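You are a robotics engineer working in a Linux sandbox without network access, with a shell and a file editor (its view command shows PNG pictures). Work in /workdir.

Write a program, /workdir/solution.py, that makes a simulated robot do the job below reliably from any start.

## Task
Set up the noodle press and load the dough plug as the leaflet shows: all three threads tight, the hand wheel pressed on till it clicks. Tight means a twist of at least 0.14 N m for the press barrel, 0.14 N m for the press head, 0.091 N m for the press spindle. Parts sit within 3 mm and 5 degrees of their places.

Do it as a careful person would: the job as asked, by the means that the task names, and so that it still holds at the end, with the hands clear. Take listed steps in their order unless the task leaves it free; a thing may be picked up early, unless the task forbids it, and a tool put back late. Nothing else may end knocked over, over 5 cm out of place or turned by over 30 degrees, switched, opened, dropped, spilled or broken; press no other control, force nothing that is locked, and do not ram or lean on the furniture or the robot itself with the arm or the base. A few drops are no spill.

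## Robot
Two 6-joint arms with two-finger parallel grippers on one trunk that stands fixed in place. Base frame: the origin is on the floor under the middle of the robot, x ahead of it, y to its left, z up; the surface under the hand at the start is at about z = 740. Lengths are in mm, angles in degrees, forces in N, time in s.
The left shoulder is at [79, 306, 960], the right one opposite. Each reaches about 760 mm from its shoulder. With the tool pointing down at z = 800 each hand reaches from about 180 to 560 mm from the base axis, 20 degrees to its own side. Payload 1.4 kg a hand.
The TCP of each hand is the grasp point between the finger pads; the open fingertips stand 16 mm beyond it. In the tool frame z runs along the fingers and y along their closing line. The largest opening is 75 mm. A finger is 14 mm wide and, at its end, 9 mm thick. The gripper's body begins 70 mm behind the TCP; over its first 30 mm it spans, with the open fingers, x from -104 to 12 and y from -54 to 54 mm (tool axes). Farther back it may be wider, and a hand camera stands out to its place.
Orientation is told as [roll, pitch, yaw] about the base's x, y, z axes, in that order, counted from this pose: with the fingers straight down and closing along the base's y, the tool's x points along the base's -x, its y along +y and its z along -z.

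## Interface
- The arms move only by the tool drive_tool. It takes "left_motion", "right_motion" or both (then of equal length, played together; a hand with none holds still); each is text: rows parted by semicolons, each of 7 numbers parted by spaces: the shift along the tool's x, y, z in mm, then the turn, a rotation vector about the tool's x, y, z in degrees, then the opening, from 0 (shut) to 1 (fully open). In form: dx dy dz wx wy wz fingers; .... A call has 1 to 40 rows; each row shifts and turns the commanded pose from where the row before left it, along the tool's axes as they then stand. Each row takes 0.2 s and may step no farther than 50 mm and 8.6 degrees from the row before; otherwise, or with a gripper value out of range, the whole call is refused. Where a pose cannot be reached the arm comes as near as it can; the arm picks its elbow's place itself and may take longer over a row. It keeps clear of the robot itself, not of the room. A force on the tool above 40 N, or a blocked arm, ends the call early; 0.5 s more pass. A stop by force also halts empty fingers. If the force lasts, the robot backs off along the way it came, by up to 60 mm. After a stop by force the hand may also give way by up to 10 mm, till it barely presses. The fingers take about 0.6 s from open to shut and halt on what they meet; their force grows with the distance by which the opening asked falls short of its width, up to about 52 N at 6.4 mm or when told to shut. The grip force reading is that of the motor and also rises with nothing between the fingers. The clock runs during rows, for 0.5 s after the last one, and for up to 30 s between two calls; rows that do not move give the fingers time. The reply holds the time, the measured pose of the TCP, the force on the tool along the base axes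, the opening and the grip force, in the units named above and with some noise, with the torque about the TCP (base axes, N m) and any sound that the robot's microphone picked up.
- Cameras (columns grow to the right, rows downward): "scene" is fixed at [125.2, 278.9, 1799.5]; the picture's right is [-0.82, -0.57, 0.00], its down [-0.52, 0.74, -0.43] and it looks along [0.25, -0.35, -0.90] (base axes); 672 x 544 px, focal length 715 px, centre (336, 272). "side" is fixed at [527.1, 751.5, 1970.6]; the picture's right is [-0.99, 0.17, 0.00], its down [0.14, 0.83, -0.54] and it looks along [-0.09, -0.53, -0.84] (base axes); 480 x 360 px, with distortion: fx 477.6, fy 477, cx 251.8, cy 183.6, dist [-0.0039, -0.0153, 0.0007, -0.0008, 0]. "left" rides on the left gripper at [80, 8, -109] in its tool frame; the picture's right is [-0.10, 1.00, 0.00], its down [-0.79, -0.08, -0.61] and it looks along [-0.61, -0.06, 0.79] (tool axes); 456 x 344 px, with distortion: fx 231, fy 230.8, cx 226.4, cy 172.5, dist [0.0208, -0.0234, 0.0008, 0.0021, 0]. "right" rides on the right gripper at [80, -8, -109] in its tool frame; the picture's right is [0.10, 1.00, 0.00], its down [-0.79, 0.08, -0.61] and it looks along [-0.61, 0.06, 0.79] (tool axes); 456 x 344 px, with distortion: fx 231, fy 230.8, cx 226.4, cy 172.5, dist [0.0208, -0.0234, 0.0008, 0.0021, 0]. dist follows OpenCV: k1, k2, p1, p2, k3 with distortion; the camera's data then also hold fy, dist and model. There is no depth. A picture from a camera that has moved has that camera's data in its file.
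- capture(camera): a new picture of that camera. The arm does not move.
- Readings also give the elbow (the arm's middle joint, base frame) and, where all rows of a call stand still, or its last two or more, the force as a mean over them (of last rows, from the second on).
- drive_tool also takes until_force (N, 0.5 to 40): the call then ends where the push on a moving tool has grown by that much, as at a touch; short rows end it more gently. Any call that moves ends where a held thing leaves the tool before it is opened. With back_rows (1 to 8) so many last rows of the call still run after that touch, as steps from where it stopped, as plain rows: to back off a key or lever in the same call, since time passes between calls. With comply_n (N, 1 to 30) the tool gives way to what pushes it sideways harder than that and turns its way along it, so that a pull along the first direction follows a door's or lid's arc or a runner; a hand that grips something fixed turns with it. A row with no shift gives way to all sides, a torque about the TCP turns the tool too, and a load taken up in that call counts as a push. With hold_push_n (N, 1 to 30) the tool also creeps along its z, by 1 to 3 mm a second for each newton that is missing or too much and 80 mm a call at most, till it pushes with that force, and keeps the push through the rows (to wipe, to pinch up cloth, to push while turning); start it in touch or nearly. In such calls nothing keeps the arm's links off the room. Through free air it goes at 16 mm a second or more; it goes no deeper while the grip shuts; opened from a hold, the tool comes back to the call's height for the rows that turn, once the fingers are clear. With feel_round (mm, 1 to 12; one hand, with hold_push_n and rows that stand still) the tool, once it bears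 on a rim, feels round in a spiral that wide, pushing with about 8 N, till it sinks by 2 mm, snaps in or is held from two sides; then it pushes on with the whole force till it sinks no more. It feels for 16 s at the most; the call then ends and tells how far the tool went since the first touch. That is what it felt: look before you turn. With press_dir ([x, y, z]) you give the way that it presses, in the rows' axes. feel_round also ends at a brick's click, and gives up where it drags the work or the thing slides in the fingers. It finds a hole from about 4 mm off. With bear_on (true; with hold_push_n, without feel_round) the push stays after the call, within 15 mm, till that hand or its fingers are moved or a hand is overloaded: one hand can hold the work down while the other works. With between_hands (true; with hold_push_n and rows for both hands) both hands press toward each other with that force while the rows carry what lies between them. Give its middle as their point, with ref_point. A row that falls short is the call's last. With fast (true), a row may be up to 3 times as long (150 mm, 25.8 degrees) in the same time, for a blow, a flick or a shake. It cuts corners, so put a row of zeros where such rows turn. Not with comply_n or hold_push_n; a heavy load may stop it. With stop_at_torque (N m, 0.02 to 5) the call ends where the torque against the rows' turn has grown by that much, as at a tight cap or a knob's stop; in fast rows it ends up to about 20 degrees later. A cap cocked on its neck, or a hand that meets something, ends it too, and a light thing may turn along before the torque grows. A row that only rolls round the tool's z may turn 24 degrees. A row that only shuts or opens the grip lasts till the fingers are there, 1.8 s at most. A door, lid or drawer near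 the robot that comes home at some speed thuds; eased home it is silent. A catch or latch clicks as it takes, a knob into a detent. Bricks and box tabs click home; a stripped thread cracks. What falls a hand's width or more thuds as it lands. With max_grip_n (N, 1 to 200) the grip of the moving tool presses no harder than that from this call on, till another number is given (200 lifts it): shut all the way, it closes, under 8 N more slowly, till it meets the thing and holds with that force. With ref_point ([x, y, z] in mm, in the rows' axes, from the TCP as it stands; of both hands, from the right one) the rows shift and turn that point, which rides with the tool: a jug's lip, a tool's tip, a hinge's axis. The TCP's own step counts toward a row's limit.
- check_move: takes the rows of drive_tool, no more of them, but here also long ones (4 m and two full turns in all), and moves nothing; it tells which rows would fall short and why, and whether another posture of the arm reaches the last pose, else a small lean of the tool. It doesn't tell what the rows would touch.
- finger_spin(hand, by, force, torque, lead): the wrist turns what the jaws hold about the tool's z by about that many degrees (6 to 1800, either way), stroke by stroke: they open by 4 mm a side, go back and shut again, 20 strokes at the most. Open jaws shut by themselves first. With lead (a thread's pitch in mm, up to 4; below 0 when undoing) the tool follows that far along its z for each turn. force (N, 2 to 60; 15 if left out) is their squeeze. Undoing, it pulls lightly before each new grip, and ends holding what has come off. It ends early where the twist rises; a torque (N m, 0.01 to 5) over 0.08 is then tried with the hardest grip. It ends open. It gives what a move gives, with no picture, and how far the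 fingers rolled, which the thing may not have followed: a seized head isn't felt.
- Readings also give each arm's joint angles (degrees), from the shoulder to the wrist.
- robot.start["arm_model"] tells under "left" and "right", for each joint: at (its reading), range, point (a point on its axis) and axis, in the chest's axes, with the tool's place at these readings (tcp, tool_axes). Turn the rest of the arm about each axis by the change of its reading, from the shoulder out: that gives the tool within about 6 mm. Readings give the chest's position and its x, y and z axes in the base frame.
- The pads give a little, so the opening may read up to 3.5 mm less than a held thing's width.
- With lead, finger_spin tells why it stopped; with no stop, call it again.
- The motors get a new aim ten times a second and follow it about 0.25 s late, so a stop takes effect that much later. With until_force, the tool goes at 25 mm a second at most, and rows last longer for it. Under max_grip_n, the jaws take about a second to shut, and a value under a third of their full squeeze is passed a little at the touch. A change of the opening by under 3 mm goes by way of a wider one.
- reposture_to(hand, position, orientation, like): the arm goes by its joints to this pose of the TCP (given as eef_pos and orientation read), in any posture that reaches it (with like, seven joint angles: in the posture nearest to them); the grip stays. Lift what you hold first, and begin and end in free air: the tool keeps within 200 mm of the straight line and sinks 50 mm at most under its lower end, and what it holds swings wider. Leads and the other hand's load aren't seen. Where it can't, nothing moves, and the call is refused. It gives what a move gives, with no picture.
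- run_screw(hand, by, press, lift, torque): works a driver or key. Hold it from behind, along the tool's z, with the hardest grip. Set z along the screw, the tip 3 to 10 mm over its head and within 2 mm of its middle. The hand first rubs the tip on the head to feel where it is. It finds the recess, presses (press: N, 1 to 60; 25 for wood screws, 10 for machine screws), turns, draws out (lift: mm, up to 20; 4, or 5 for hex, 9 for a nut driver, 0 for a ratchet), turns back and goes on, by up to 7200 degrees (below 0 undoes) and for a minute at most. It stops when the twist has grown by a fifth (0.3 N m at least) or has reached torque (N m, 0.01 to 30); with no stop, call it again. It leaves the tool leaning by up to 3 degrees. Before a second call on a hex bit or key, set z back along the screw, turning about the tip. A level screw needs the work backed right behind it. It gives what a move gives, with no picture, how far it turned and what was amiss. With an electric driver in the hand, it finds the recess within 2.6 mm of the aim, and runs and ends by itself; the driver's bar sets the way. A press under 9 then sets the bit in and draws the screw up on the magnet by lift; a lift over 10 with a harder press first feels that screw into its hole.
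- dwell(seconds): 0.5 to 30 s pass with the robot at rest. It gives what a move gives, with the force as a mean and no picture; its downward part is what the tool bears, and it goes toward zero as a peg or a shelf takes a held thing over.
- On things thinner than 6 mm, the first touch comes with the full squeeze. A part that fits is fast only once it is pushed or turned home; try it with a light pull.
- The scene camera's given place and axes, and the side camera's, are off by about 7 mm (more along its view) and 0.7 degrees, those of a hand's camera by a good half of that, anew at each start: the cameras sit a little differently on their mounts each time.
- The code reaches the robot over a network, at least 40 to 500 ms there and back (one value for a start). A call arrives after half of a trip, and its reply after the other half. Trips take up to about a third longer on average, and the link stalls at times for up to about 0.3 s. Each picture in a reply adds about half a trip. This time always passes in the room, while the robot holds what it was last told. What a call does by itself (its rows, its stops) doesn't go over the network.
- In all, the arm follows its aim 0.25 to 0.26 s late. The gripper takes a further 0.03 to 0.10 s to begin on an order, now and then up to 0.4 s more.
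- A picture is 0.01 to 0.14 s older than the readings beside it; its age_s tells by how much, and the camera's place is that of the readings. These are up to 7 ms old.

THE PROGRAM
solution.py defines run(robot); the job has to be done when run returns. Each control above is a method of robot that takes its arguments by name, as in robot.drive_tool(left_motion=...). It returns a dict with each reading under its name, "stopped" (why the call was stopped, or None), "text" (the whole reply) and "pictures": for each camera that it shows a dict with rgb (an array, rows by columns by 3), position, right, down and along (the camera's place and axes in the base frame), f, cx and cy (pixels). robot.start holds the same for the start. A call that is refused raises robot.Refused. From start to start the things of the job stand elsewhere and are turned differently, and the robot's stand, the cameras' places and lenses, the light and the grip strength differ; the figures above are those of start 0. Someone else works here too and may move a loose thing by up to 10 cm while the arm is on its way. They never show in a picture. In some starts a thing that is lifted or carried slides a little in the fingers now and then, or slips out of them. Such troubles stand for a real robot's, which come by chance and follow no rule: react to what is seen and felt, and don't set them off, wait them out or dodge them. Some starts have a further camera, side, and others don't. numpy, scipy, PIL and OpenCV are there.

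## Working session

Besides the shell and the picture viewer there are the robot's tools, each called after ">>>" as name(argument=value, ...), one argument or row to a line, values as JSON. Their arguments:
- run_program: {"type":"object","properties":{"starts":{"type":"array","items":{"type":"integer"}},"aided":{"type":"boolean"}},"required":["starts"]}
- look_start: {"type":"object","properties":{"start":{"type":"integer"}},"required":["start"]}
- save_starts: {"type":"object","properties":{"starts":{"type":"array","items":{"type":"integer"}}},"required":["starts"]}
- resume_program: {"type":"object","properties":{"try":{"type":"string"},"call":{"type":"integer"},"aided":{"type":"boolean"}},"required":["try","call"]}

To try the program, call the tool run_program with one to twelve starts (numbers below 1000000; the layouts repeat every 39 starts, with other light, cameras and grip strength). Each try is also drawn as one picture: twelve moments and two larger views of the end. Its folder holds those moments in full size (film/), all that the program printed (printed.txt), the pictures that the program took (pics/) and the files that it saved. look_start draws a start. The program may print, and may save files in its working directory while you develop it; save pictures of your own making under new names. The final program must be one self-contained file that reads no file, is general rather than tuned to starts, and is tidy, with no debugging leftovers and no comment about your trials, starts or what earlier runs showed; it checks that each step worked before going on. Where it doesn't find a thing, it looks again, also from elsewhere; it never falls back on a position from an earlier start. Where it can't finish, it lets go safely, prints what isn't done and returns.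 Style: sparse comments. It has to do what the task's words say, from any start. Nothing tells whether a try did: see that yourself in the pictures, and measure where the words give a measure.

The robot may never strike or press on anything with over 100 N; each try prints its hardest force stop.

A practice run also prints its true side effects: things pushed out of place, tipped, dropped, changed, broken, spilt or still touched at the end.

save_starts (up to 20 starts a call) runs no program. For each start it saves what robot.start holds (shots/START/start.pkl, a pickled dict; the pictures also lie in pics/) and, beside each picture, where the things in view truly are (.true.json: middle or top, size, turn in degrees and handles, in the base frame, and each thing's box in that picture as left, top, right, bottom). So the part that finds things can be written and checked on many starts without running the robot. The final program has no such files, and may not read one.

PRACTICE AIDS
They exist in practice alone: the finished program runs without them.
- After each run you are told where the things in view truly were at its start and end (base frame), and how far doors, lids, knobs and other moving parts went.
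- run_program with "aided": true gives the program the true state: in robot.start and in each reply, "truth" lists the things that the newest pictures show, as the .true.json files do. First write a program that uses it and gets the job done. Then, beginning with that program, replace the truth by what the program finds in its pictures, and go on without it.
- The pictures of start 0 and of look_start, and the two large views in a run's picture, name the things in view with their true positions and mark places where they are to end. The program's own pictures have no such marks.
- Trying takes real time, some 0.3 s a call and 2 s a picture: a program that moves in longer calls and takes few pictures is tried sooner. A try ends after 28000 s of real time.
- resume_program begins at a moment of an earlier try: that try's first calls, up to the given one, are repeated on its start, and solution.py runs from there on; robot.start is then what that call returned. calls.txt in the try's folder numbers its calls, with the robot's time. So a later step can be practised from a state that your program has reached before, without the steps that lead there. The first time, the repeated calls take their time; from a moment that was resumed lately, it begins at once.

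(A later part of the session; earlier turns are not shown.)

```bash
cd /workdir && wc -l src/*.py && cat src/a_geometry.py src/b_shapes.py src/c_vision.py
```

```text
  112 src/a_geometry.py
  122 src/b_shapes.py
  217 src/c_vision.py
  267 src/d_arm.py
  194 src/e_scene.py
  333 src/f_finding.py
  197 src/g_plan.py
  430 src/h_job.py
 1872 total
"""Sets up the noodle press and loads the dough plug, guided by the two hand cameras.

Poses are 4x4 matrices in the base frame. Lengths are in mm, angles in degrees.
"""
import functools
import itertools
import math
from dataclasses import dataclass

import cv2
import numpy as np
from scipy.ndimage import gaussian_filter, maximum_filter
from scipy.signal import fftconvolve
from scipy.sparse.csgraph import dijkstra

TABLE = 740.0


class Trouble(Exception):
    """A step did not work out."""


# Geometry

def shift(x=0.0, y=0.0, z=0.0):
    return np.array([[1.0, 0, 0, x], [0, 1, 0, y], [0, 0, 1, z], [0, 0, 0, 1]])


def cos_sin(angle):
    return math.cos(math.radians(angle)), math.sin(math.radians(angle))


def rx(angle):
    c, s = cos_sin(angle)
    return np.array([[1.0, 0, 0, 0], [0, c, -s, 0], [0, s, c, 0], [0, 0, 0, 1]])


def ry(angle):
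    c, s = cos_sin(angle)
    return np.array([[c, 0, s, 0], [0, 1.0, 0, 0], [-s, 0, c, 0], [0, 0, 0, 1]])


def rz(angle):
    c, s = cos_sin(angle)
    return np.array([[c, -s, 0, 0], [s, c, 0, 0], [0, 0, 1.0, 0], [0, 0, 0, 1]])


def pose(axes, origin):
    result = shift(*origin)
    result[:3, :3] = axes
    return result


def inv(a):
    return pose(a[:3, :3].T, -a[:3, :3].T @ a[:3, 3])


def apply(a, points):
    return np.asarray(points) @ a[:3, :3].T + a[:3, 3]


def twist(step):
    """The pose given by a shift and a rotation vector."""
    return pose(cv2.Rodrigues(np.radians(np.asarray(step[3:], float)))[0], step[:3])


def untwist(a):
    return np.concatenate([a[:3, 3], np.degrees(cv2.Rodrigues(a[:3, :3])[0].ravel())])


def blend(a, b, share):
    return a @ twist(share * untwist(inv(a) @ b))


def norm(v):
    return np.linalg.norm(v, axis=-1)


def unit(v):
    return v / (norm(v)[..., None] + 1e-12)


def angle_of(x, y):
    return math.degrees(math.atan2(y, x))


def heading(a):
    return angle_of(a[0, 0], a[1, 0])


def lean(a):
    return angle_of(a[2, 2], norm(a[:2, 2]))


def upright(a):
    return shift(*a[:3, 3]) @ rz(heading(a))


def apart(a, b):
    return norm(a[:2, 3] - b[:2, 3])


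def circle(radius, count, phase=0.0):
    angles = np.radians(phase + np.arange(count) * 360 / count)
    return np.c_[radius * np.cos(angles), radius * np.sin(angles)]


def hand(yaw, tilt=0.0, roll=0.0):
    """Fingers down, then tilted so that they point a little toward yaw."""
    return rz(yaw) @ ry(-tilt) @ rx(roll) @ ry(180)


# Shapes

SOFT = "soft"


class Shape:
    """Turned bodies (x, y, profile) and flat slabs (outline, bottom, top).

    A profile runs up the outside and down the inside as (r, z); a SOFT corner shows no edge.
    """

    def __init__(self, bodies, slabs=(), posts=(), period=0):
        self.period = period
        self.slabs = [(np.array(outline, float), low, high) for outline, low, high in slabs]
        self.cones = np.array([[x, y, *a[:2], *b[:2]]
                               for x, y, profile in bodies for a, b in zip(profile, profile[1:])], float)
        rows = []
        for x, y, profile in bodies:
            for r, z in (corner for corner in profile if len(corner) == 2 and corner[0] > 0):
                rows += [[x + r * c, y + r * s, z, -s, c, 0, 0, 0, 0]
                         for c, s in circle(1, int(np.clip(r * 2.5, 16, 130)), 1)]
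        for outline, low, high in self.slabs:
            for a, b in zip(outline, np.roll(outline, -1, 0)):
                count, (c, s) = int(norm(b - a) / 3) + 1, unit(b - a)
                for x, y in a + (b - a) * (np.arange(count)[:, None] + 0.5) / count:
                    rows += [[x, y, high, c, s, 0, -s, c, 0], [x, y, low, c, s, 0, s, -c, 0]]
        self.points, self.tangents, self.facing = np.hsplit(np.array(rows), 3)
        rising = self.cones[self.cones[:, 5] > self.cones[:, 3]]
        self.flanks = np.array([[*cone, (i + 0.5) / count, side] for cone in rising
                                for count in [int((cone[5] - cone[3]) / 2)]
                                for i in range(count) for side in (1, -1)])
        self.posts = np.array([[x, y, max(r0, r1), z0, z1] for x, y, r0, z0, r1, z1 in rising] + list(posts))
        self.height = self.posts[:, 4].max()
        self.radius = (norm(self.posts[:, :2]) + self.posts[:, 2]).max()
        self.hull = np.array([[x + u, y + v, z] for x, y, r, *levels in self.posts
                              for u, v in circle(r, int(r / 2.5) + 3) for z in levels])

    def resting(self, tilt):
        """The pose in which the shape lies on the ground at this tilt, with its middle over the origin."""
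        tilted = ry(tilt) @ shift(z=-self.height / 2)
        return shift(z=-apply(tilted, self.hull)[:, 2].min()) @ tilted

    def edges(self, eye):
        """Points and tangents of the corners and of the outline as seen from the eye."""
        x, y, r0, z0, r1, z1, share, side = self.flanks.T
        r, z = r0 + (r1 - r0) * share, z0 + (z1 - z0) * share
        graze = (r + (r1 - r0) / (z1 - z0) * (eye[2] - z)) / np.hypot(eye[0] - x, eye[1] - y)
        a = np.arctan2(eye[1] - y, eye[0] - x) + side * np.arccos(np.clip(graze, -1, 1))
        points = np.c_[x + r * np.cos(a), y + r * np.sin(a), z]
        tangents = unit(np.c_[(r1 - r0) * np.cos(a), (r1 - r0) * np.sin(a), z1 - z0])
        shown = np.r_[((eye - self.points) * self.facing).sum(1) >= 0, abs(graze) < 0.9]
        return np.vstack([self.points, points])[shown], np.vstack([self.tangents, tangents])[shown]

    def hides(self, points, eye, near=0.6):
        """Which of the points the shape hides from the eye."""
        rays = unit(eye - points)
        x, y, r0, z0, r1, z1 = self.cones.T
        px, py, pz = points[:, :1] - x, points[:, 1:2] - y, points[:, 2:]
        dx, dy, dz = np.hsplit(rays, 3)
        flat = z0 == z1
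        slope = (r1 - r0) / np.where(flat, 1, z1 - z0)
        r = r0 + slope * (pz - z0)
        a, b = dx * dx + dy * dy - (slope * dz) ** 2, px * dx + py * dy - r * slope * dz
        with np.errstate(all="ignore"):
            root = np.sqrt(b * b - a * (px * px + py * py - r * r))
            t = (z0 - pz) / dz
            r = np.hypot(px + t * dx, py + t * dy)
            hit = flat & (t > near) & ((r - r0) * (r - r1) <= 0)
            for t in ((root - b) / a, (-root - b) / a):
                hit |= ~flat & (t > near) & ((pz + t * dz - z0) * (pz + t * dz - z1) <= 0)
            hit = hit.any(1)
            for outline, _, high in self.slabs:
                t = (high - points[:, 2]) / rays[:, 2]
                p = (points + t[:, None] * rays)[:, None, :2] - outline
                e = np.roll(outline, -1, 0) - outline
                crossed = (p[..., 1] * (p[..., 1] - e[:, 1]) < 0) & (p[..., 0] < e[:, 0] * p[..., 1] / e[:, 1])
                hit |= (t > near) & (crossed.sum(1) % 2 == 1)
        return hit


def turned(*profile):
    return Shape([(0, 0, profile)])


def box(x0, x1, half):
    return np.array([[x0, -half], [x1, -half], [x1, half], [x0, half]], float)


SOCKETS = circle(66, 3)
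RACK_HOLES = np.array([[-75, 0], [-25, 0], [25, 0], [75, 0]])
SHAPES = {
    "foot": Shape(
        [(0, 0, [(85, 0, SOFT), (85, 12), (83, 14), (36, 14), (36, 18), (32.5, 18), (32.5, 14), (0, 14)])]
        + [(x, y, [(11.7, 14), (11.7, 32), (7.8, 32, SOFT), (6.3, 30.6), (6.3, 14, SOFT)]) for x, y in SOCKETS],
        period=120),
    "dish": turned((31, 0), (40.8, 12.6), (45.6, 27.7), (43, 27.5, SOFT), (38.5, 13.9, SOFT), (28.2, 5.3), (0, 5.3)),
    "leg": turned((0, 0), (6, 0), (6, 76), (4.4, 76, SOFT), (4.4, 83, SOFT), (2, 89), (0, 89)),
    "cradle": Shape(
        [(0, 0, [(30, 0), (30, 8), (24.8, 8, SOFT), (24.8, 17), (21.5, 17), (21.5, 7.5, SOFT), (16.8, 7.5),
                 (16.8, 0, SOFT)])]
        + [(x, y, [(12, 0), (12, 8), (4.9, 8), (4.9, 0, SOFT)]) for x, y in SOCKETS],
        [(box(28, 58, 8) @ rz(angle)[:2, :2], 0, 8) for angle in (0, 120, 240)],
        [(x, y, 11, 0, 8) for x, y in circle(42, 3)], period=120),
    "die": turned((0, 0), (20, 0, SOFT), (21, 1), (21, 17), (20, 18, SOFT), (0, 18)),
    "barrel": turned((29, 0), (29, 15), (24.5, 15), (24.5, 77), (21.6, 77), (21.6, 5, SOFT)),
    "plug": turned((0, 0), (17, 0, SOFT), (19, 4), (19, 36), (15, 40), (0, 40)),
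    "piston": turned((0, 0), (21, 0), (21, 11), (9, 11), (9, 28.5), (0, 30)),
    "head": turned((29, 0), (29, 24.2), (11, 24.2), (11, 34), (6.4, 34), (5.1, 32.5), (5.1, 20, SOFT)),
    "spindle": turned((0, 0), (4.6, 0), (4.6, 29, SOFT), (13, 29), (13, 43), (4.45, 43), (4.45, 51, SOFT),
                      (3.2, 55), (0, 55)),
    "wheel": Shape(
        [(0, 0, [(10, 0, SOFT), (10, 14, SOFT)])],
        [(circle(1, 48) * (26.3 - 2 * np.cos(np.arange(48) * np.pi / 4))[:, None], 14.15, 22.55)],
        [(0, 0, 28, 14, 27)], period=60),
    "rack": Shape(
        [(x, y, [(6.5, 20, SOFT), (7, 26)]) for x, y in RACK_HOLES], [(box(-100.5, 100.5, 30.3), 0, 26)],
        [(x, 0, 32, 0, 26) for x in range(-72, 73, 24)] + [(x, y, 9, 0, 26) for x, y in box(-93, 93, 23)],
        period=180),
    "saucer": turned((30, 0, SOFT), (50, 14), (32, 4, SOFT), (0, 4)),
}


# Vision

FINGER_CORNERS = np.array([
    [[-43.8, 2.1, -30.1], [-8.75, 0.2, 10.45], [4.55, 0.8, 16.35], [7.4, 2.6, 12.8], [8.15, 7.05, -15.05],
     [7.6, 22.95, -51.55], [3.95, 25.65, -69.25]],
    [[-53.8, 1.85, -42.25], [-6.9, -0.85, 11.9], [4.7, 0.05, 16.0], [7.8, 1.35, 12.2], [8.05, 5.95, -14.6],
     [8.25, 23.2, -56.2], [6.65, 24.55, -64.75]]])
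PALM_CORNERS = np.array([[9, -57, -67], [9, 57, -67]])


class Fingers:
    """The outline of the fingers in their hand's picture, in the tool frame."""

    def __init__(self, side, width):
        self.corners = (FINGER_CORNERS + [0, width / 2, 0]) * [[[1, side, 1]], [[1, -side, 1]]]
        self.rows = np.array([[*point, *unit(b - a)] for finger in self.corners
                              for a, b, count in zip(finger, finger[1:], (22, 7, 2, 10, 30, 12))
                              for point in a + (b - a) * np.linspace(0.1, 0.9, count)[:, None]])

    def edges(self, _eye):
        return self.rows[:, :3], self.rows[:, 3:]

    def hides(self, points, _eye):
        return np.zeros(len(points), bool)


@dataclass
class Fit:
    """A shape's pose in the camera frame, how sure it is, and how much of the outline was met."""
    pose: np.ndarray
    information: np.ndarray
    quality: float = 0.0
    count: int = 0

    def merit(self):
        return self.quality * min(1, self.count / 30)


def camera_pose(picture):
    u, _, vt = np.linalg.svd(np.c_[picture["right"], picture["down"], picture["along"]])
    return pose(u @ vt, picture["position"])


def certainty(*spreads):
    return np.diag(1 / np.array(spreads, float) ** 2)


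def hinged(information, joint):
    """Information about a pose, from that about a frame in which it stands at joint."""
    axes = joint[:3, :3]
    carried = np.block([[axes, np.radians(np.cross(joint[:3, 3], axes.T).T)], [0 * axes, axes]])
    return carried.T @ information @ carried


def edge_map(image):
    """The edges of an image as complex numbers of twice their angle, at most 1 strong."""
    slope = (cv2.Sobel(image, -1, 1, 0) + 1j * cv2.Sobel(image, -1, 0, 1)) / 8
    edge = (slope * slope).sum(2)
    return edge / (abs(edge) + 3 * np.sqrt(abs(edge)) + 6)


class View:
    """One picture of a hand camera."""

    def __init__(self, arm, picture):
        self.arm, self.rgb = arm, picture["rgb"]
        self.joints = inverse(arm.side, camera_pose(picture) @ inv(arm.given_mount))
        self.fingers = Fingers(arm.side, arm.width())
        self.focal = np.array([picture["f"], picture.get("fy", picture["f"])])
        self.centre = np.array([picture["cx"], picture["cy"]])
        self.distortion = np.array(picture.get("dist", np.zeros(5)), float)
        self.size = np.array(self.rgb.shape[1::-1])
        self.image = cv2.GaussianBlur(np.sqrt(self.rgb.astype(np.float32) + 8) * 20, (0, 0), 0.6)
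        self.mask_fingers()

    @property
    def pose(self):
        return self.arm.tool(self.joints) @ self.arm.mount

    def mask_fingers(self):
        mask = np.zeros(self.rgb.shape[:2], np.uint8)
        for corners in (*self.fingers.corners, PALM_CORNERS):
            top = self.project(apply(inv(self.arm.mount), corners))
            outline = np.vstack([top, [[top[-1, 0], len(mask)], [top[0, 0], len(mask)]]])
            cv2.fillPoly(mask, [np.round(outline).astype(np.int32)], 1)
        self.mask = cv2.dilate(mask, np.ones((5, 5), np.uint8))

    def project(self, points):
        p = points[..., :2] / np.maximum(points[..., 2:], 1)
        r = np.minimum((p * p).sum(-1, keepdims=True), 2.5)
        k1, k2, p1, p2, k3 = self.distortion[:5]
        p = p * (1 + r * (k1 + r * (k2 + r * k3))) + 2 * p[..., :1] * p[..., 1:] * [p1, p2] + (r + 2 * p * p) * [p2, p1]
        return p * self.focal + self.centre

    def outline(self, shape, at, others=()):
        """The visible edge points of a shape at a pose in the camera frame, their pixels and normals."""
        eye = inv(at)[:3, 3]
        points, tangents = shape.edges(eye)
        seen = apply(at, points)
        pixels = self.project(seen)
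        shown = ((pixels > 3) & (pixels < self.size - 4)).all(1) & (seen[:, 2] > 20)
        if shape is not self.fingers:
            u, v = np.round(pixels[shown]).astype(int).T
            shown[shown] = (self.mask[v, u] == 0) | (apply(self.arm.mount, seen[shown])[:, 0] > 11)
        shown[shown] = ~shape.hides(points[shown], eye)
        for other, place in others:
            back = inv(place)
            shown[shown] = ~other.hides(apply(back, seen[shown]), back[:3, 3], 1.5)
        along = self.project(seen[shown] + 0.1 * tangents[shown] @ at[:3, :3].T) - pixels[shown]
        return points[shown], pixels[shown], unit(along)[:, ::-1] * [1, -1]

    def crossings(self, pixels, normals, reach):
        """Offsets and strengths of the picture's edges along the normals."""
        steps = np.arange(-reach - 1, reach + 1.1, 0.5)
        line, along = pixels[:, None] + steps[:, None] * normals[:, None], normals[:, None, ::-1] * [1, -1]
        colours = sum(cv2.remap(self.image, np.float32(line + k * along), None, cv2.INTER_CUBIC,
                                borderMode=cv2.BORDER_REPLICATE) for k in (-1.2, 0, 1.2)) / 3
        change = norm(colours[:, 2:] - colours[:, :-2])
        before, here, after = change[:, :-2], change[:, 1:-1], change[:, 2:]
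        peak = (here > before) & (here >= after)
        offsets = steps[2:-2] + 0.25 * peak * (before - after) / np.where(peak, before - 2 * here + after, -1)
        return offsets, peak * here ** 2 / (here ** 2 + 25) * np.sqrt(here / (here + 20))

    def fit(self, shape, expected, prior, others=(), start=None, widest=3):
        """Moves a shape's outline onto the edges of the picture, from so many pixels away."""
        at = expected if start is None else start
        for width in (width for width in (7, 5, 4, 3, 2, 1.3, 0.9, 0.7) if width <= widest):
            points, pixels, normals = self.outline(shape, at, others)
            if len(points) < 8:
                return Fit(expected, np.zeros((6, 6)))
            offsets, strengths = self.crossings(pixels, normals, int(2.5 * width + 1.5))
            seen = apply(at, points)
            slopes = np.stack([((self.project(seen + 0.1 * axis) - pixels) * normals).sum(1) * 10
                               for axis in at[:3, :3].T], 1)
            jacobian = np.c_[slopes, np.radians(np.cross(points, slopes))]
            pull, step = prior @ untwist(inv(expected) @ at), np.zeros(6)
            for _ in range(5):
                likely = strengths * np.exp(-0.5 * ((offsets - (jacobian @ step)[:, None]) / width) ** 2)
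                total = likely.sum(1) + 1e-12
                met = total / (total + 0.08)
                weighted = jacobian.T * met / max(width, 1) ** 2
                information = weighted @ jacobian
                step = np.linalg.solve(information + prior, weighted @ ((likely * offsets).sum(1) / total) - pull)
            at = at @ twist(step)
        return Fit(at, information, met.mean(), len(points))

    def scan(self, shape, tilt, spots):
        """Tries a shape at rest on each spot, turned every way. Gives the likeliest poses."""
        back, rest, found = inv(self.pose), shape.resting(tilt), []
        edges = gaussian_filter(edge_map(self.image) * (1 - self.mask), 1.0)
        busy = maximum_filter(abs(edges), 15) > 0.2

        def sample(image, seen):
            u, v = np.moveaxis(np.clip(self.project(seen) + 0.5, 0, self.size - 1).astype(int), -1, 0)
            return image[v, u]

        middles = apply(back, spots + apply(rest, [0, 0, shape.height / 2]))
        spots = spots[sample(busy, middles) & (abs(self.project(middles) - self.size / 2) < self.size / 2).all(1)]
        tiles = np.unique(spots // [48, 48, 1], axis=0, return_inverse=True)[1].ravel()
        for tile in (spots[tiles == index] for index in set(tiles)):
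            for yaw in np.arange(0, 360 if tilt % 180 else shape.period or 1, 10):
                at = back @ shift(*tile.mean(0)) @ rz(yaw) @ rest
                points, _, normals = self.outline(shape, at)
                if len(points) > 20:
                    some = np.linspace(0, len(points) - 1, 60).astype(int)
                    seen = apply(at, points[some]) + ((tile - tile.mean(0)) @ back[:3, :3].T)[:, None]
                    scores = (sample(edges, seen) @ (normals[some] @ [1, -1j]) ** 2).real
                    found.append((scores.max(), shift(*tile[scores.argmax()]) @ rz(yaw) @ rest))
        best = []
        for _, place in sorted(found, key=lambda option: -option[0])[:60]:
            if all(norm(untwist(inv(other) @ place)) > 25 for other in best):
                best.append(place)
        return best[:6]


class Chart:
    """A top view of part of the table, merged from pictures at any height above it."""
    CELL = 2.5

    def __init__(self, views, low, high):
        self.views, self.layers = views, {}
        self.grid = np.stack(np.meshgrid(*[np.arange(a, b, self.CELL) for a, b in zip(low, high)]), -1)

    def layer(self, height):
        """Edges, colours and how well each cell was seen."""
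        if height not in self.layers:
            edges, colours, total = 0, 0, 1e-6
            for view in self.views:
                back = inv(view.pose)
                seen = self.grid @ back[:3, :2].T + apply(back, [0, 0, TABLE + height])
                pixels = np.float32(view.project(seen))
                image = cv2.remap(view.image, pixels, None, cv2.INTER_LINEAR, borderMode=cv2.BORDER_REPLICATE)
                shown = cv2.erode(cv2.remap(1 - view.mask, pixels, None, cv2.INTER_NEAREST), np.ones((3, 3)))
                weight = np.float32(shown * (seen[..., 2] > 20) * (300 / norm(seen)) ** 4)
                edges = edges + weight * edge_map(image)
                colours = colours + weight[..., None] * 2 * np.log(image / view.arm.table_colour)
                total = total + weight
            self.layers[height] = edges / total, colours / total[..., None], total
        return self.layers[height]

    def gather(self, values, points, weights):
        """For each cell, the weighted sum of the values at these offsets from it."""
        cells = np.round(np.asarray(points) / self.CELL).astype(int)
        half = abs(cells).max()
        kernel = np.zeros((2 * half + 1, 2 * half + 1), np.result_type(weights, np.float32))
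        np.add.at(kernel, (half - cells[:, 1], half - cells[:, 0]), weights)
        return fftconvolve(values, kernel, "same").real

    def peaks(self, score, count, spacing):
        found, score = [], score.copy()
        for _ in range(count):
            cell = np.unravel_index(score.argmax(), score.shape)
            found.append(cell)
            score[norm(self.grid - self.grid[cell]) < spacing] = -np.inf
        return found
```

```bash
cd /workdir && cat src/d_arm.py src/e_scene.py
```

```text
# Arms

JOINT_LOW = np.array([-146, -86, 32, -86, 4, -116])
JOINT_HIGH = np.array([171, 116, 158, 86, 176, 116])
BIAS_LIMIT = np.array([2.0, 2.5, 2.5, 5, 5, 5])
DITHER = np.array([0.35, 0.7, -0.9, 0.8, 0.7, 0.8])
ERROR_SPREAD = np.array([1, 1, 1, 2, 2, 4, 0.6, 0.6, 0.6, 6, 6, 4, 0.7, 0.7, 0.4, 0.6, 0.6, 0.6, 0.12, 0.12, 0.12])
SAGGING = np.array([[0, 1, 0, 0, 0, 0], [0, 1, 1, 0, 0, 0], [0, 0, 0, 1, 0, 0]])  # the joints that bear each link
STIFFNESS = np.array([80, 80, 80, 10, 10, 10])  # N m per radian
FULL_OPENING = 75.0


def forward(side, q):
    return (shift(60, 300 * side, 960) @ rz(-side * q[0]) @ shift(20) @ ry(q[1]) @ shift(z=264) @ ry(q[2])
            @ shift(-60, 0, 245) @ ry(q[3]) @ shift(z=74.25) @ rx(side * (90 - q[4])) @ rz(-side * q[5])
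            @ shift(44, 0, 166.05))


def inverse(side, tools):
    """The joint angles for one tool pose or many; NaN where a pose is out of reach."""
    x, y, z = np.moveaxis(tools[..., :3, :] @ [-44, 0, -166.05, 1] - [60, 300 * side, 960], -1, 0)
    swing = np.arctan2(y, x)
    ahead, across = ((tools[..., 0, axis] + 1j * tools[..., 1, axis]) * np.exp(-1j * swing) for axis in (2, 0))
    pitch, bend = np.arctan2(ahead.real, tools[..., 2, 2]) % (2 * np.pi), -np.arcsin(np.clip(ahead.imag, -1, 1))
    pitched = (tools[..., 2, 0] + 1j * across.real) * np.exp(-1j * pitch)
    roll = np.arctan2(np.cos(bend) * across.imag + np.sin(bend) * pitched.real, pitched.imag)
    wrist = z + 1j * (np.hypot(x, y) - 20) - 74.25 * np.exp(1j * pitch)
    upper, fore = 264, math.hypot(245, 60)
    cosine = (abs(wrist) ** 2 - upper ** 2 - fore ** 2) / (2 * upper * fore)
    elbow = np.arccos(np.where(abs(cosine) > 1, np.nan, cosine))
    q1, q2 = np.angle(wrist) - np.angle(upper + fore * np.exp(1j * elbow)), elbow + math.atan2(60, 245)
    return np.degrees(np.stack([-side * swing, q1, q2, pitch - q1 - q2, np.pi / 2 - side * bend, -side * roll], -1))


def is_within_limits(q, reserve=0):
    return ((q > JOINT_LOW + reserve) & (q < JOINT_HIGH - reserve)).all(-1)


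@functools.cache
def hand_spheres(opening):
    """The gripper and its camera as spheres (x, y, z, radius) in the tool frame."""
    corners = np.array([[8, -66], [8, 16], [-7, 16], [-98, -55], [-40, -40]], float)
    outline = np.vstack([np.linspace(a, b, count, endpoint=False)
                         for a, b, count in zip(corners, np.roll(corners, -1, 0), (8, 2, 16, 2, 2))])
    spheres = [(x, side * (opening / 2 + y), z, 0) for x, z in outline for y in (0, 13 - z / 4.2) for side in (1, -1)]
    spheres += [(x, y, -84, 14) for x in np.linspace(-88, -2, 6) for y in np.linspace(-40, 40, 5)]
    spheres += [(-44, 0, -130, 38), (-44, 0, -175, 45), (80, 0, -109, 22), (45, 0, -112, 14)]
    return np.array(spheres, float)


def forearm_spheres(side, q):
    """The wrist's motor and the forearm as spheres in the tool frame."""
    wrist = shift(-44, 0, -166.05) @ rz(side * q[5]) @ rx(side * (q[4] - 90))
    forearm = wrist @ shift(z=-74.25) @ ry(-q[3])
    centres = [apply(wrist, [[-62, 0, 0], [-50, 0, -50]]), apply(forearm, [[0, 0, -z] for z in (0, 60, 120, 180)])]
    return np.c_[np.vstack(centres), np.full(6, 42)]


class Link:
    """The robot and its latest readings."""

    def __init__(self, robot):
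        self.robot, self.latest, self.heard = robot, robot.start, ""

    def call(self, name, **arguments):
        try:
            reply = getattr(self.robot, name)(**arguments)
        except self.robot.Refused as refusal:
            raise Trouble(f"the robot refused a move: {refusal}") from refusal
        if "left_eef_pos" in reply:
            self.latest = reply
        self.heard += reply.get("heard") or ""
        return reply


class Arm:
    """One arm with a model of how far its tool truly lies from where the motors read it."""

    def __init__(self, link, name):
        self.link, self.name, self.side = link, name, 1 if name == "left" else -1
        self.base, self.frame = shift(60, 300 * self.side), np.eye(4)
        self.command, self.bias, self.opening = self.reading(), np.zeros(6), self.width()
        picture = link.latest["pictures"].get(name) or link.call("capture", camera=name)["pictures"][name]
        self.given_mount = self.finger_mount = inv(self.reading()) @ camera_pose(picture)
        self.table_colour, self.load, self.hold, self.first_hold = np.ones(3), None, None, None
        self.set_errors(np.zeros(len(ERROR_SPREAD)))
        self.aim = self.joints()

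    def read(self, key):
        return np.array(self.link.latest[f"{self.name}_{key}"], float)

    def width(self):
        return float(self.read("grip_width"))

    def reading(self):
        roll, pitch, yaw = self.read("orientation")
        return shift(*self.read("eef_pos")) @ rz(yaw) @ ry(pitch) @ rx(roll) @ ry(180)

    def joints(self):
        return inverse(self.side, self.reading())

    def set_errors(self, errors):
        """Joint offsets, sag, the offset of the arm's base and that of the camera."""
        self.errors = errors
        middle = shift(350, 50 * self.side, 800)
        self.stand = self.frame @ middle @ twist(errors[9:15]) @ inv(middle)
        self.mount = self.finger_mount @ twist(errors[15:])

    def offsets(self, q):
        loads = np.sin(np.radians(np.cumsum(q[..., 1:4], -1) - [0, 14, 0])) - [0.6, 1, 0]
        return self.errors[:6] + (self.errors[6:9] + [0.3, 0.3, 0.4]) * loads @ SAGGING

    def tool(self, q=None):
        """The true pose of the tool at these joint readings, or now."""
        q = self.joints() if q is None else q
        return self.stand @ forward(self.side, q + self.offsets(q))

    def solve_all(self, tools):
        """The joint readings at which the tool truly has these poses."""
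        true = inverse(self.side, inv(self.stand) @ tools)
        return true - self.offsets(true - self.offsets(true))

    def solve(self, tool, reserve=0):
        q = self.solve_all(tool)
        return q if is_within_limits(q, reserve) else None

    def bearing(self, place):
        return angle_of(*(place - self.base)[:2, 3])

    def look(self):
        view = View(self, self.link.call("capture", camera=self.name)["pictures"][self.name])
        if self.load:
            self.load.place = self.tool(view.joints) @ self.hold
        return view

    def fit_mount(self, views):
        """Finds how the camera sits on the hand from the fingers' outline."""
        at, prior, widest = inv(self.given_mount), certainty(3.5, 2.5, 4.5, 0.35, 0.35, 0.35), 7
        for view in views:
            fit = view.fit(view.fingers, at, prior, widest=widest)
            at, prior, widest = fit.pose, prior + fit.information, 1.3
        self.finger_mount = inv(at)
        self.set_errors(self.errors)
        for view in views:
            view.mask_fingers()

    def calibrate(self, sightings, place):
        """Fits the errors to sightings (view, fit) of the foot. Gives its place and the misfits."""
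        def misfits(x):
            self.set_errors(x[:-3])
            there = place @ shift(*x[-3:-1]) @ rz(x[-1])
            gaps = [inv(view.pose @ fit.pose) @ there for view, fit in sightings]
            return np.array([untwist(gap @ rz(-120 * round(heading(gap) / 120))) for gap in gaps])

        noise = np.diag([0.3, 0.3, 0.3, 0.02, 0.02, 0.02])
        weights = np.array([fit.information @ np.linalg.inv(np.eye(6) + noise @ fit.information)
                            for _, fit in sightings])
        x, prior = np.r_[self.errors, 0, 0, 0], certainty(*ERROR_SPREAD, 50, 50, 50)
        for tolerance in (1000, 200, 50, 12, 12, 12):
            errors = misfits(x)
            slopes = np.stack([(misfits(x + 0.01 * step) - errors) * 100 for step in np.eye(len(x))], 2)
            scores = np.einsum("ni,nij,nj->n", errors, weights, errors)
            weighted = np.einsum("nik,nij,n->nkj", slopes, weights, 1 / (1 + scores / tolerance))
            x = x - np.linalg.solve(prior + (weighted @ slopes).sum(0),
                                    prior @ x + np.einsum("nkj,nj->k", weighted, errors))
        self.set_errors(x[:-3])
        return place @ shift(*x[-3:-1]) @ rz(x[-1]), scores

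    def play(self, rows, opening=None, **options):
        """Sends the arm through rows of joint readings. Gives the reason if it was stopped."""
        self.opening = min(self.opening if opening is None else opening, FULL_OPENING)
        way = [(self.command, self.aim)]
        for q in rows:
            start, goal = way[-1][0], forward(self.side, q + self.bias)
            parts = int(max(norm(untwist(inv(start) @ goal).reshape(2, 3)) / [48, 8.3])) + 1
            way += [(blend(start, goal, (i + 1) / parts), q) for i in range(parts)]
        for first in range(1, len(way), 40):
            command, steps = self.command, []
            for goal, aim in way[first:first + 40]:
                steps.append(np.round(untwist(inv(command) @ goal), 3))
                command = command @ twist(steps[-1])
            text = ";".join(" ".join(f"{v:.3f}" for v in (*step, self.opening / FULL_OPENING)) for step in steps)
            reply = self.link.call("drive_tool", **{f"{self.name}_motion": text}, **options)
            if reply["stopped"] or "out of reach" in reply["text"]:
                self.command, self.aim, self.bias = self.reading(), self.joints(), np.zeros(6)
                if not reply["stopped"]:
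                    self.link.call("reposture_to", hand=self.name, position=self.read("eef_pos").tolist(),
                                   orientation=self.read("orientation").tolist())
                return reply["stopped"] or "fell short"
            self.command, self.aim = command, aim
        return None

    def paced(self, path, pace):
        """Rows along a path of joint readings, about pace mm apart, easing in and out."""
        tools = [forward(self.side, q) for q in path]
        steps = np.array([untwist(inv(a) @ b) for a, b in zip(tools, tools[1:])])
        way = np.r_[0, np.cumsum(np.maximum(norm(steps[:, :3]) / pace, norm(steps[:, 3:]) / 7.5) + 1e-9)]
        rows = np.arange(int(way[-1]) + 3)
        marks = np.cumsum(np.minimum(1, np.minimum(rows + 0.8, rows[::-1] + 0.3) / 2))
        return list(np.stack([np.interp(marks / marks[-1] * way[-1], way, joint) for joint in np.array(path).T], 1))

    def reach(self, tool):
        q = self.solve(tool, -2)
        if q is None:
            raise Trouble("a move is out of reach")
        return q

    def follow(self, rows, opening=None):
        stopped = self.play(rows, opening)
        if stopped:
            raise Trouble(f"the {self.name} arm {stopped}")

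    def glide(self, goal, pace=15, rest=1):
        """Moves the tool along a straight line."""
        start = self.tool(self.aim)
        rows = self.paced([self.reach(blend(start, goal, share)) for share in np.linspace(0, 1, 9)], pace)
        self.follow(rows + rows[-1:] * rest)

    def rise(self, height, pace=15):
        self.glide(shift(z=height) @ self.tool(self.aim), pace, 2)

    def back_off(self, distance):
        self.glide(self.tool(self.aim) @ shift(z=-distance), 12, 2)

    def push(self, force):
        """How much farther the soft joints have to be sent for the tool to press down with this force."""
        height = self.tool(self.aim)[2, 3]
        levers = np.array([height - self.tool(self.aim + 0.01 * step)[2, 3] for step in np.eye(6)]) * 100
        return force * levers * np.degrees(1) ** 2 / 1000 / STIFFNESS

    def feel_round(self, tool, radius, force):
        """Circles with the tool while it sinks to a pose and presses down."""
        drop, push, rows = (tool - self.tool(self.aim))[2, 3], self.push(force), []
        for i, share in enumerate(np.linspace(0, 1, int(9 + 3 * radius))[1:]):
            x, y = np.interp(share, [0, 0.25, 0.7, 0.9], [0.3, radius, radius, 0]) * np.array(cos_sin(65 * i))
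            rows.append(self.reach(shift(x, y, -drop * max(1 - 1.3 * share, 0)) @ tool) + push)
        self.follow(rows)
        self.aim = self.aim - push

    def lower(self, depth):
        """Goes straight down till something is touched."""
        rows = [self.solve(shift(z=-drop) @ self.tool(self.aim)) for drop in np.arange(0, depth, 4)]
        self.play(list(itertools.takewhile(lambda q: q is not None, rows)), until_force=8)

    def settle(self, tolerance):
        """Shakes the joints free of their friction."""
        self.follow([self.aim + share * DITHER for share in (1, -1, 0.8, -0.65, 0.5, -0.35, 0.2, -0.1, 0, 0)])
        self.trim(tolerance)

    def trim(self, tolerance):
        """Corrects the command, within bounds, till the tool rests where it was sent."""
        for gain in (0.8, 0.6, 0.6, 0.5):
            if norm((self.tool() - self.tool(self.aim))[:3, 3] * [1, 1, 0.4]) < tolerance:
                break
            change = np.clip(self.bias + gain * (self.aim - self.joints()), -BIAS_LIMIT, BIAS_LIMIT) - self.bias
            self.bias = self.bias + change
            self.follow([self.aim - share * change for share in (0.75, 0.5, 0.25, 0, 0)])

    def open(self, opening):
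        self.load = None
        self.play([self.aim], opening)

    def shut(self, force):
        self.play([self.aim], 0, max_grip_n=force)
        self.play([self.aim] * 2)


# The scene

TRAVEL_MARGINS = (22, 15, 9, 5)
SELF_MARGIN = 7.0  # the robot keeps its gripper this far from its platform, going by the readings
LEAFLET_HALF_WIDTH, LEAFLET_HEIGHT, LEAFLET_LEAN = 210.0, 265.0, 36.0
ROBOT_POSTS = np.array([[60, 300, 62, 800, 1000], [60, -300, 62, 800, 1000], [0, 0, 80, 800, 1600]], float)
PARKED_POSTS = np.array([[280, 415, 105, 980, 1400], [140, 345, 60, 1000, 1400]], float)


def to_platform(points):
    return (abs(points - [0, 0, 825]) - [161, 450, 32]).max(1)


class Thing:
    def __init__(self, kind, place, carrier=None):
        self.kind, self.shape, self.place, self.carrier = kind, SHAPES[kind], place, carrier
        self.guesses, self.failed_grasps, self.setbacks = [], [], 0
        self.seated, self.screwed_in = kind == "foot", 0.0

    @property
    def fitted(self):
        return self.seated and self.root().kind == "foot"

    @property
    def fallen(self):
        return lean(self.place) > 12

    @property
    def is_raised(self):
        return apply(self.place, self.shape.hull)[:, 2].min() > TABLE + 3

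    def root(self):
        return self.carrier.root() if self.carrier else self

    def squared(self):
        """Its place without the slight lean, or the turn about its own axis, that a picture may suggest."""
        if not self.fallen:
            return upright(self.place)
        if self.shape.period:
            return self.place
        return shift(*self.place[:3, 3]) @ rz(angle_of(*self.place[:2, 2])) @ ry(lean(self.place))

    def posts(self):
        """Upright cylinders (x, y, radius, bottom, top) that contain it."""
        x, y, r, low, high = self.shape.posts.T
        if not self.fallen:
            bottoms = apply(self.place, np.c_[x, y, low])
            return np.c_[bottoms[:, :2], r, bottoms[:, 2], bottoms[:, 2] + high - low]
        return np.vstack([np.c_[centres[:, :2], r, centres[:, 2] - r, centres[:, 2] + r]
                          for z in np.linspace(low, high, 5) for centres in [apply(self.place, np.c_[x, y, z])]])


class Scene:
    """What is known to stand on the table. Till that is charted, all of its first 110 mm count as taken."""

    def __init__(self):
        self.things, self.leaflet, self.charted = [], shift(480, 0, TABLE), False
        self.low_walls, self.high_walls = np.array([-np.inf, -545.0]), np.array([700.0, 545.0])

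    def make_room(self, place):
        """There may be a wall a hand's width beyond any part."""
        self.low_walls = np.minimum(self.low_walls, place[:2, 3] - 92)
        self.high_walls = np.maximum(self.high_walls, place[:2, 3] + 92)

    def add(self, kind, place, carrier=None):
        self.things.append(Thing(kind, place, carrier))
        if kind != "saucer":
            self.make_room(place)
        return self.things[-1]

    def all(self, kind):
        return [thing for thing in self.things if thing.kind == kind]

    def move(self, thing, place):
        """Notes a thing's new place, and that of what it carries."""
        for rider in self.things:
            if rider.carrier is thing:
                self.move(rider, upright(place) @ inv(upright(thing.place)) @ rider.place)
        thing.place = place
        self.make_room(place)

    def posts(self, skip=None):
        return np.vstack([np.zeros((0, 5))] + [thing.posts() for thing in self.things if thing is not skip])

    def is_taken(self, place, radius, own=None):
        posts = np.vstack([np.zeros((0, 5))] + [thing.posts() for thing in self.things if thing.root() is not own
                                                and thing is not own])
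        return (norm(posts[:, :2] - place[:2, 3]) < posts[:, 2] + radius).any()

    def ledges(self, near, radius):
        """Closely spaced points around a place on which a fallen thing may lie."""
        steps = np.arange(-radius, radius, 3.0)
        points = np.stack(np.meshgrid(steps, steps), -1).reshape(-1, 2)
        points = points[norm(points) < radius] + near[:2, 3]
        heights = np.full(len(points), TABLE)
        for x, y, r, low, high in self.posts():
            if low < TABLE + 40:
                heights = np.maximum(heights, np.round(high) * (norm(points - [x, y]) < r - 2))
        points = np.c_[points, heights]
        u, v, _ = apply(inv(self.leaflet), points).T
        return points[(heights < TABLE + 29) & ((u < 0) | (abs(v) > LEAFLET_HALF_WIDTH))]

    def gauge(self, arm, opening, skip=None, loaded=False, floor=TABLE - 5):
        """A function of the joints that tells how far the arm stays from everything."""
        rigid, gripper = hand_spheres(opening), hand_spheres(opening)[:-2]
        if loaded:
            rigid = np.vstack([rigid, np.pad(apply(arm.hold, arm.load.shape.hull), ((0, 0), (0, 1)))])
        px, py, radii, low, high = np.vstack([ROBOT_POSTS, PARKED_POSTS * [1, -arm.side, 1, 1, 1], self.posts(skip)]).T
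        floor, half_width = (floor, LEAFLET_HALF_WIDTH) if self.charted else (TABLE + 95, np.inf)
        to_leaflet, (c, s) = inv(self.leaflet), cos_sin(LEAFLET_LEAN)

        def gap(q):
            spheres = np.vstack([rigid, forearm_spheres(arm.side, q)])
            centres = apply(arm.tool(q), spheres[:, :3])
            x, y, z = np.hsplit(centres, 3)
            radial, axial = np.hypot(x - px, y - py) - radii, np.maximum(low - z, z - high)
            to_posts = np.where((radial > 0) & (axial > 0), np.hypot(radial, axial), np.maximum(radial, axial))
            to_posts[len(rigid):, :len(ROBOT_POSTS)] = np.inf
            u, v, w = apply(to_leaflet, centres).T
            to_board = np.max([w * s - u * c, abs(v) - half_width, w - LEAFLET_HEIGHT], 0)
            to_walls = np.minimum(centres[:, :2] - self.low_walls, self.high_walls - centres[:, :2]).min(1)
            nearest = np.min([to_posts.min(1), to_board, to_platform(centres), to_walls, centres[:, 2] - floor], 0)
            as_read = to_platform(apply(forward(arm.side, q), gripper[:, :3])) - gripper[:, 3] - SELF_MARGIN
            return min((nearest - spheres[:, 3]).min(), as_read.min())

        return gap

    def travel(self, arm, goal, opening=None):
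        """Takes the arm round all obstacles. A load goes straight up first, and more slowly."""
        gap = self.gauge(arm, max(arm.opening, opening or 0), arm.load, bool(arm.load), TABLE + 15)
        if arm.load:
            here, least = arm.tool(arm.aim), min(gap(arm.aim) - 1.5, 10)
            needed, height = ((arm.tool(goal) - here) @ arm.hold)[2, 3], 0
            while height < needed - 10:
                q = arm.solve(shift(z=height + 10) @ here, 2)
                if q is None or gap(q) < least:
                    break
                height += 10
            if height:
                arm.rise(height, 11)
        stops = route(arm, arm.aim, goal, gap)
        arm.bias = np.zeros(6)
        arm.follow([row for a, b in zip(stops, stops[1:])
                    for row in arm.paced(np.linspace(a, b, 9), 25 if arm.load else 40)] + [goal] * 3, opening)

    def park(self, arm):
        goal = arm.reach(arm.base @ rz(28 * arm.side) @ shift(215, 0, 1000) @ hand(0))
        if norm(goal - arm.aim) > 12:
            self.travel(arm, goal)


def route(arm, start, goal, gap):
    """Joint readings from start to goal, between which the arm can move straight in its joints."""
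    ends = [(arm.tool(q)[:3, 3], gap(q) - 1.5) for q in (start, goal)]
    detours = [q + [0, -back, fold, back - fold + pitch, 0, 0] for q in (start, (start + goal) / 2, goal)
               for back in (0, 7, 15, 25, 40, 55) for fold in (-40, -22, -10, 0, 12, 28) for pitch in (0, -25)]
    detours += [arm.solve_all(shift(z=up) @ arm.tool(q) @ shift(z=-back)) for q in (start, goal)
                for up, back in itertools.product((0, 30, 70, 120, 180), (0, 40))]
    random = np.random.default_rng(0)
    for margin in TRAVEL_MARGINS:
        def is_clear(q):
            here = arm.tool(q)[:3, 3]
            return gap(q) > min(margin, *(room + margin * norm(here - end) / 150 for end, room in ends))

        nodes = [start, goal] + [q for q in detours if is_within_limits(q) and is_clear(q)]
        path = shortest_path(np.array(nodes), is_clear)
        if path is not None:
            return path
        detours += [q + random.normal(0, 20, 6) for q in (start, goal) for _ in range(40)]
    raise Trouble("there is no free way")


def shortest_path(nodes, is_clear):
    """From the first node to the second. An edge is checked only once a path would use it."""
    lengths = norm((nodes[:, None] - nodes) * [7, 7, 6, 4, 3, 2])
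    costs, checked = lengths + 60, set()
    for _ in range(1500):
        before = dijkstra(costs, indices=1, return_predecessors=True)[1]
        if before[0] < 0:
            break
        path = [0]
        while path[-1] != 1:
            path.append(before[path[-1]])
        for a, b in (edge for edge in zip(path, path[1:]) if edge not in checked):
            shares = sorted(np.linspace(0, 1, int(lengths[a, b] / 14) + 3)[1:-1], key=lambda share: abs(share - 0.5))
            if not all(is_clear(nodes[a] + share * (nodes[b] - nodes[a])) for share in shares):
                costs[a, b] = costs[b, a] = 0
                break
            checked.add((a, b))
        else:
            return nodes[path]
    return None
```

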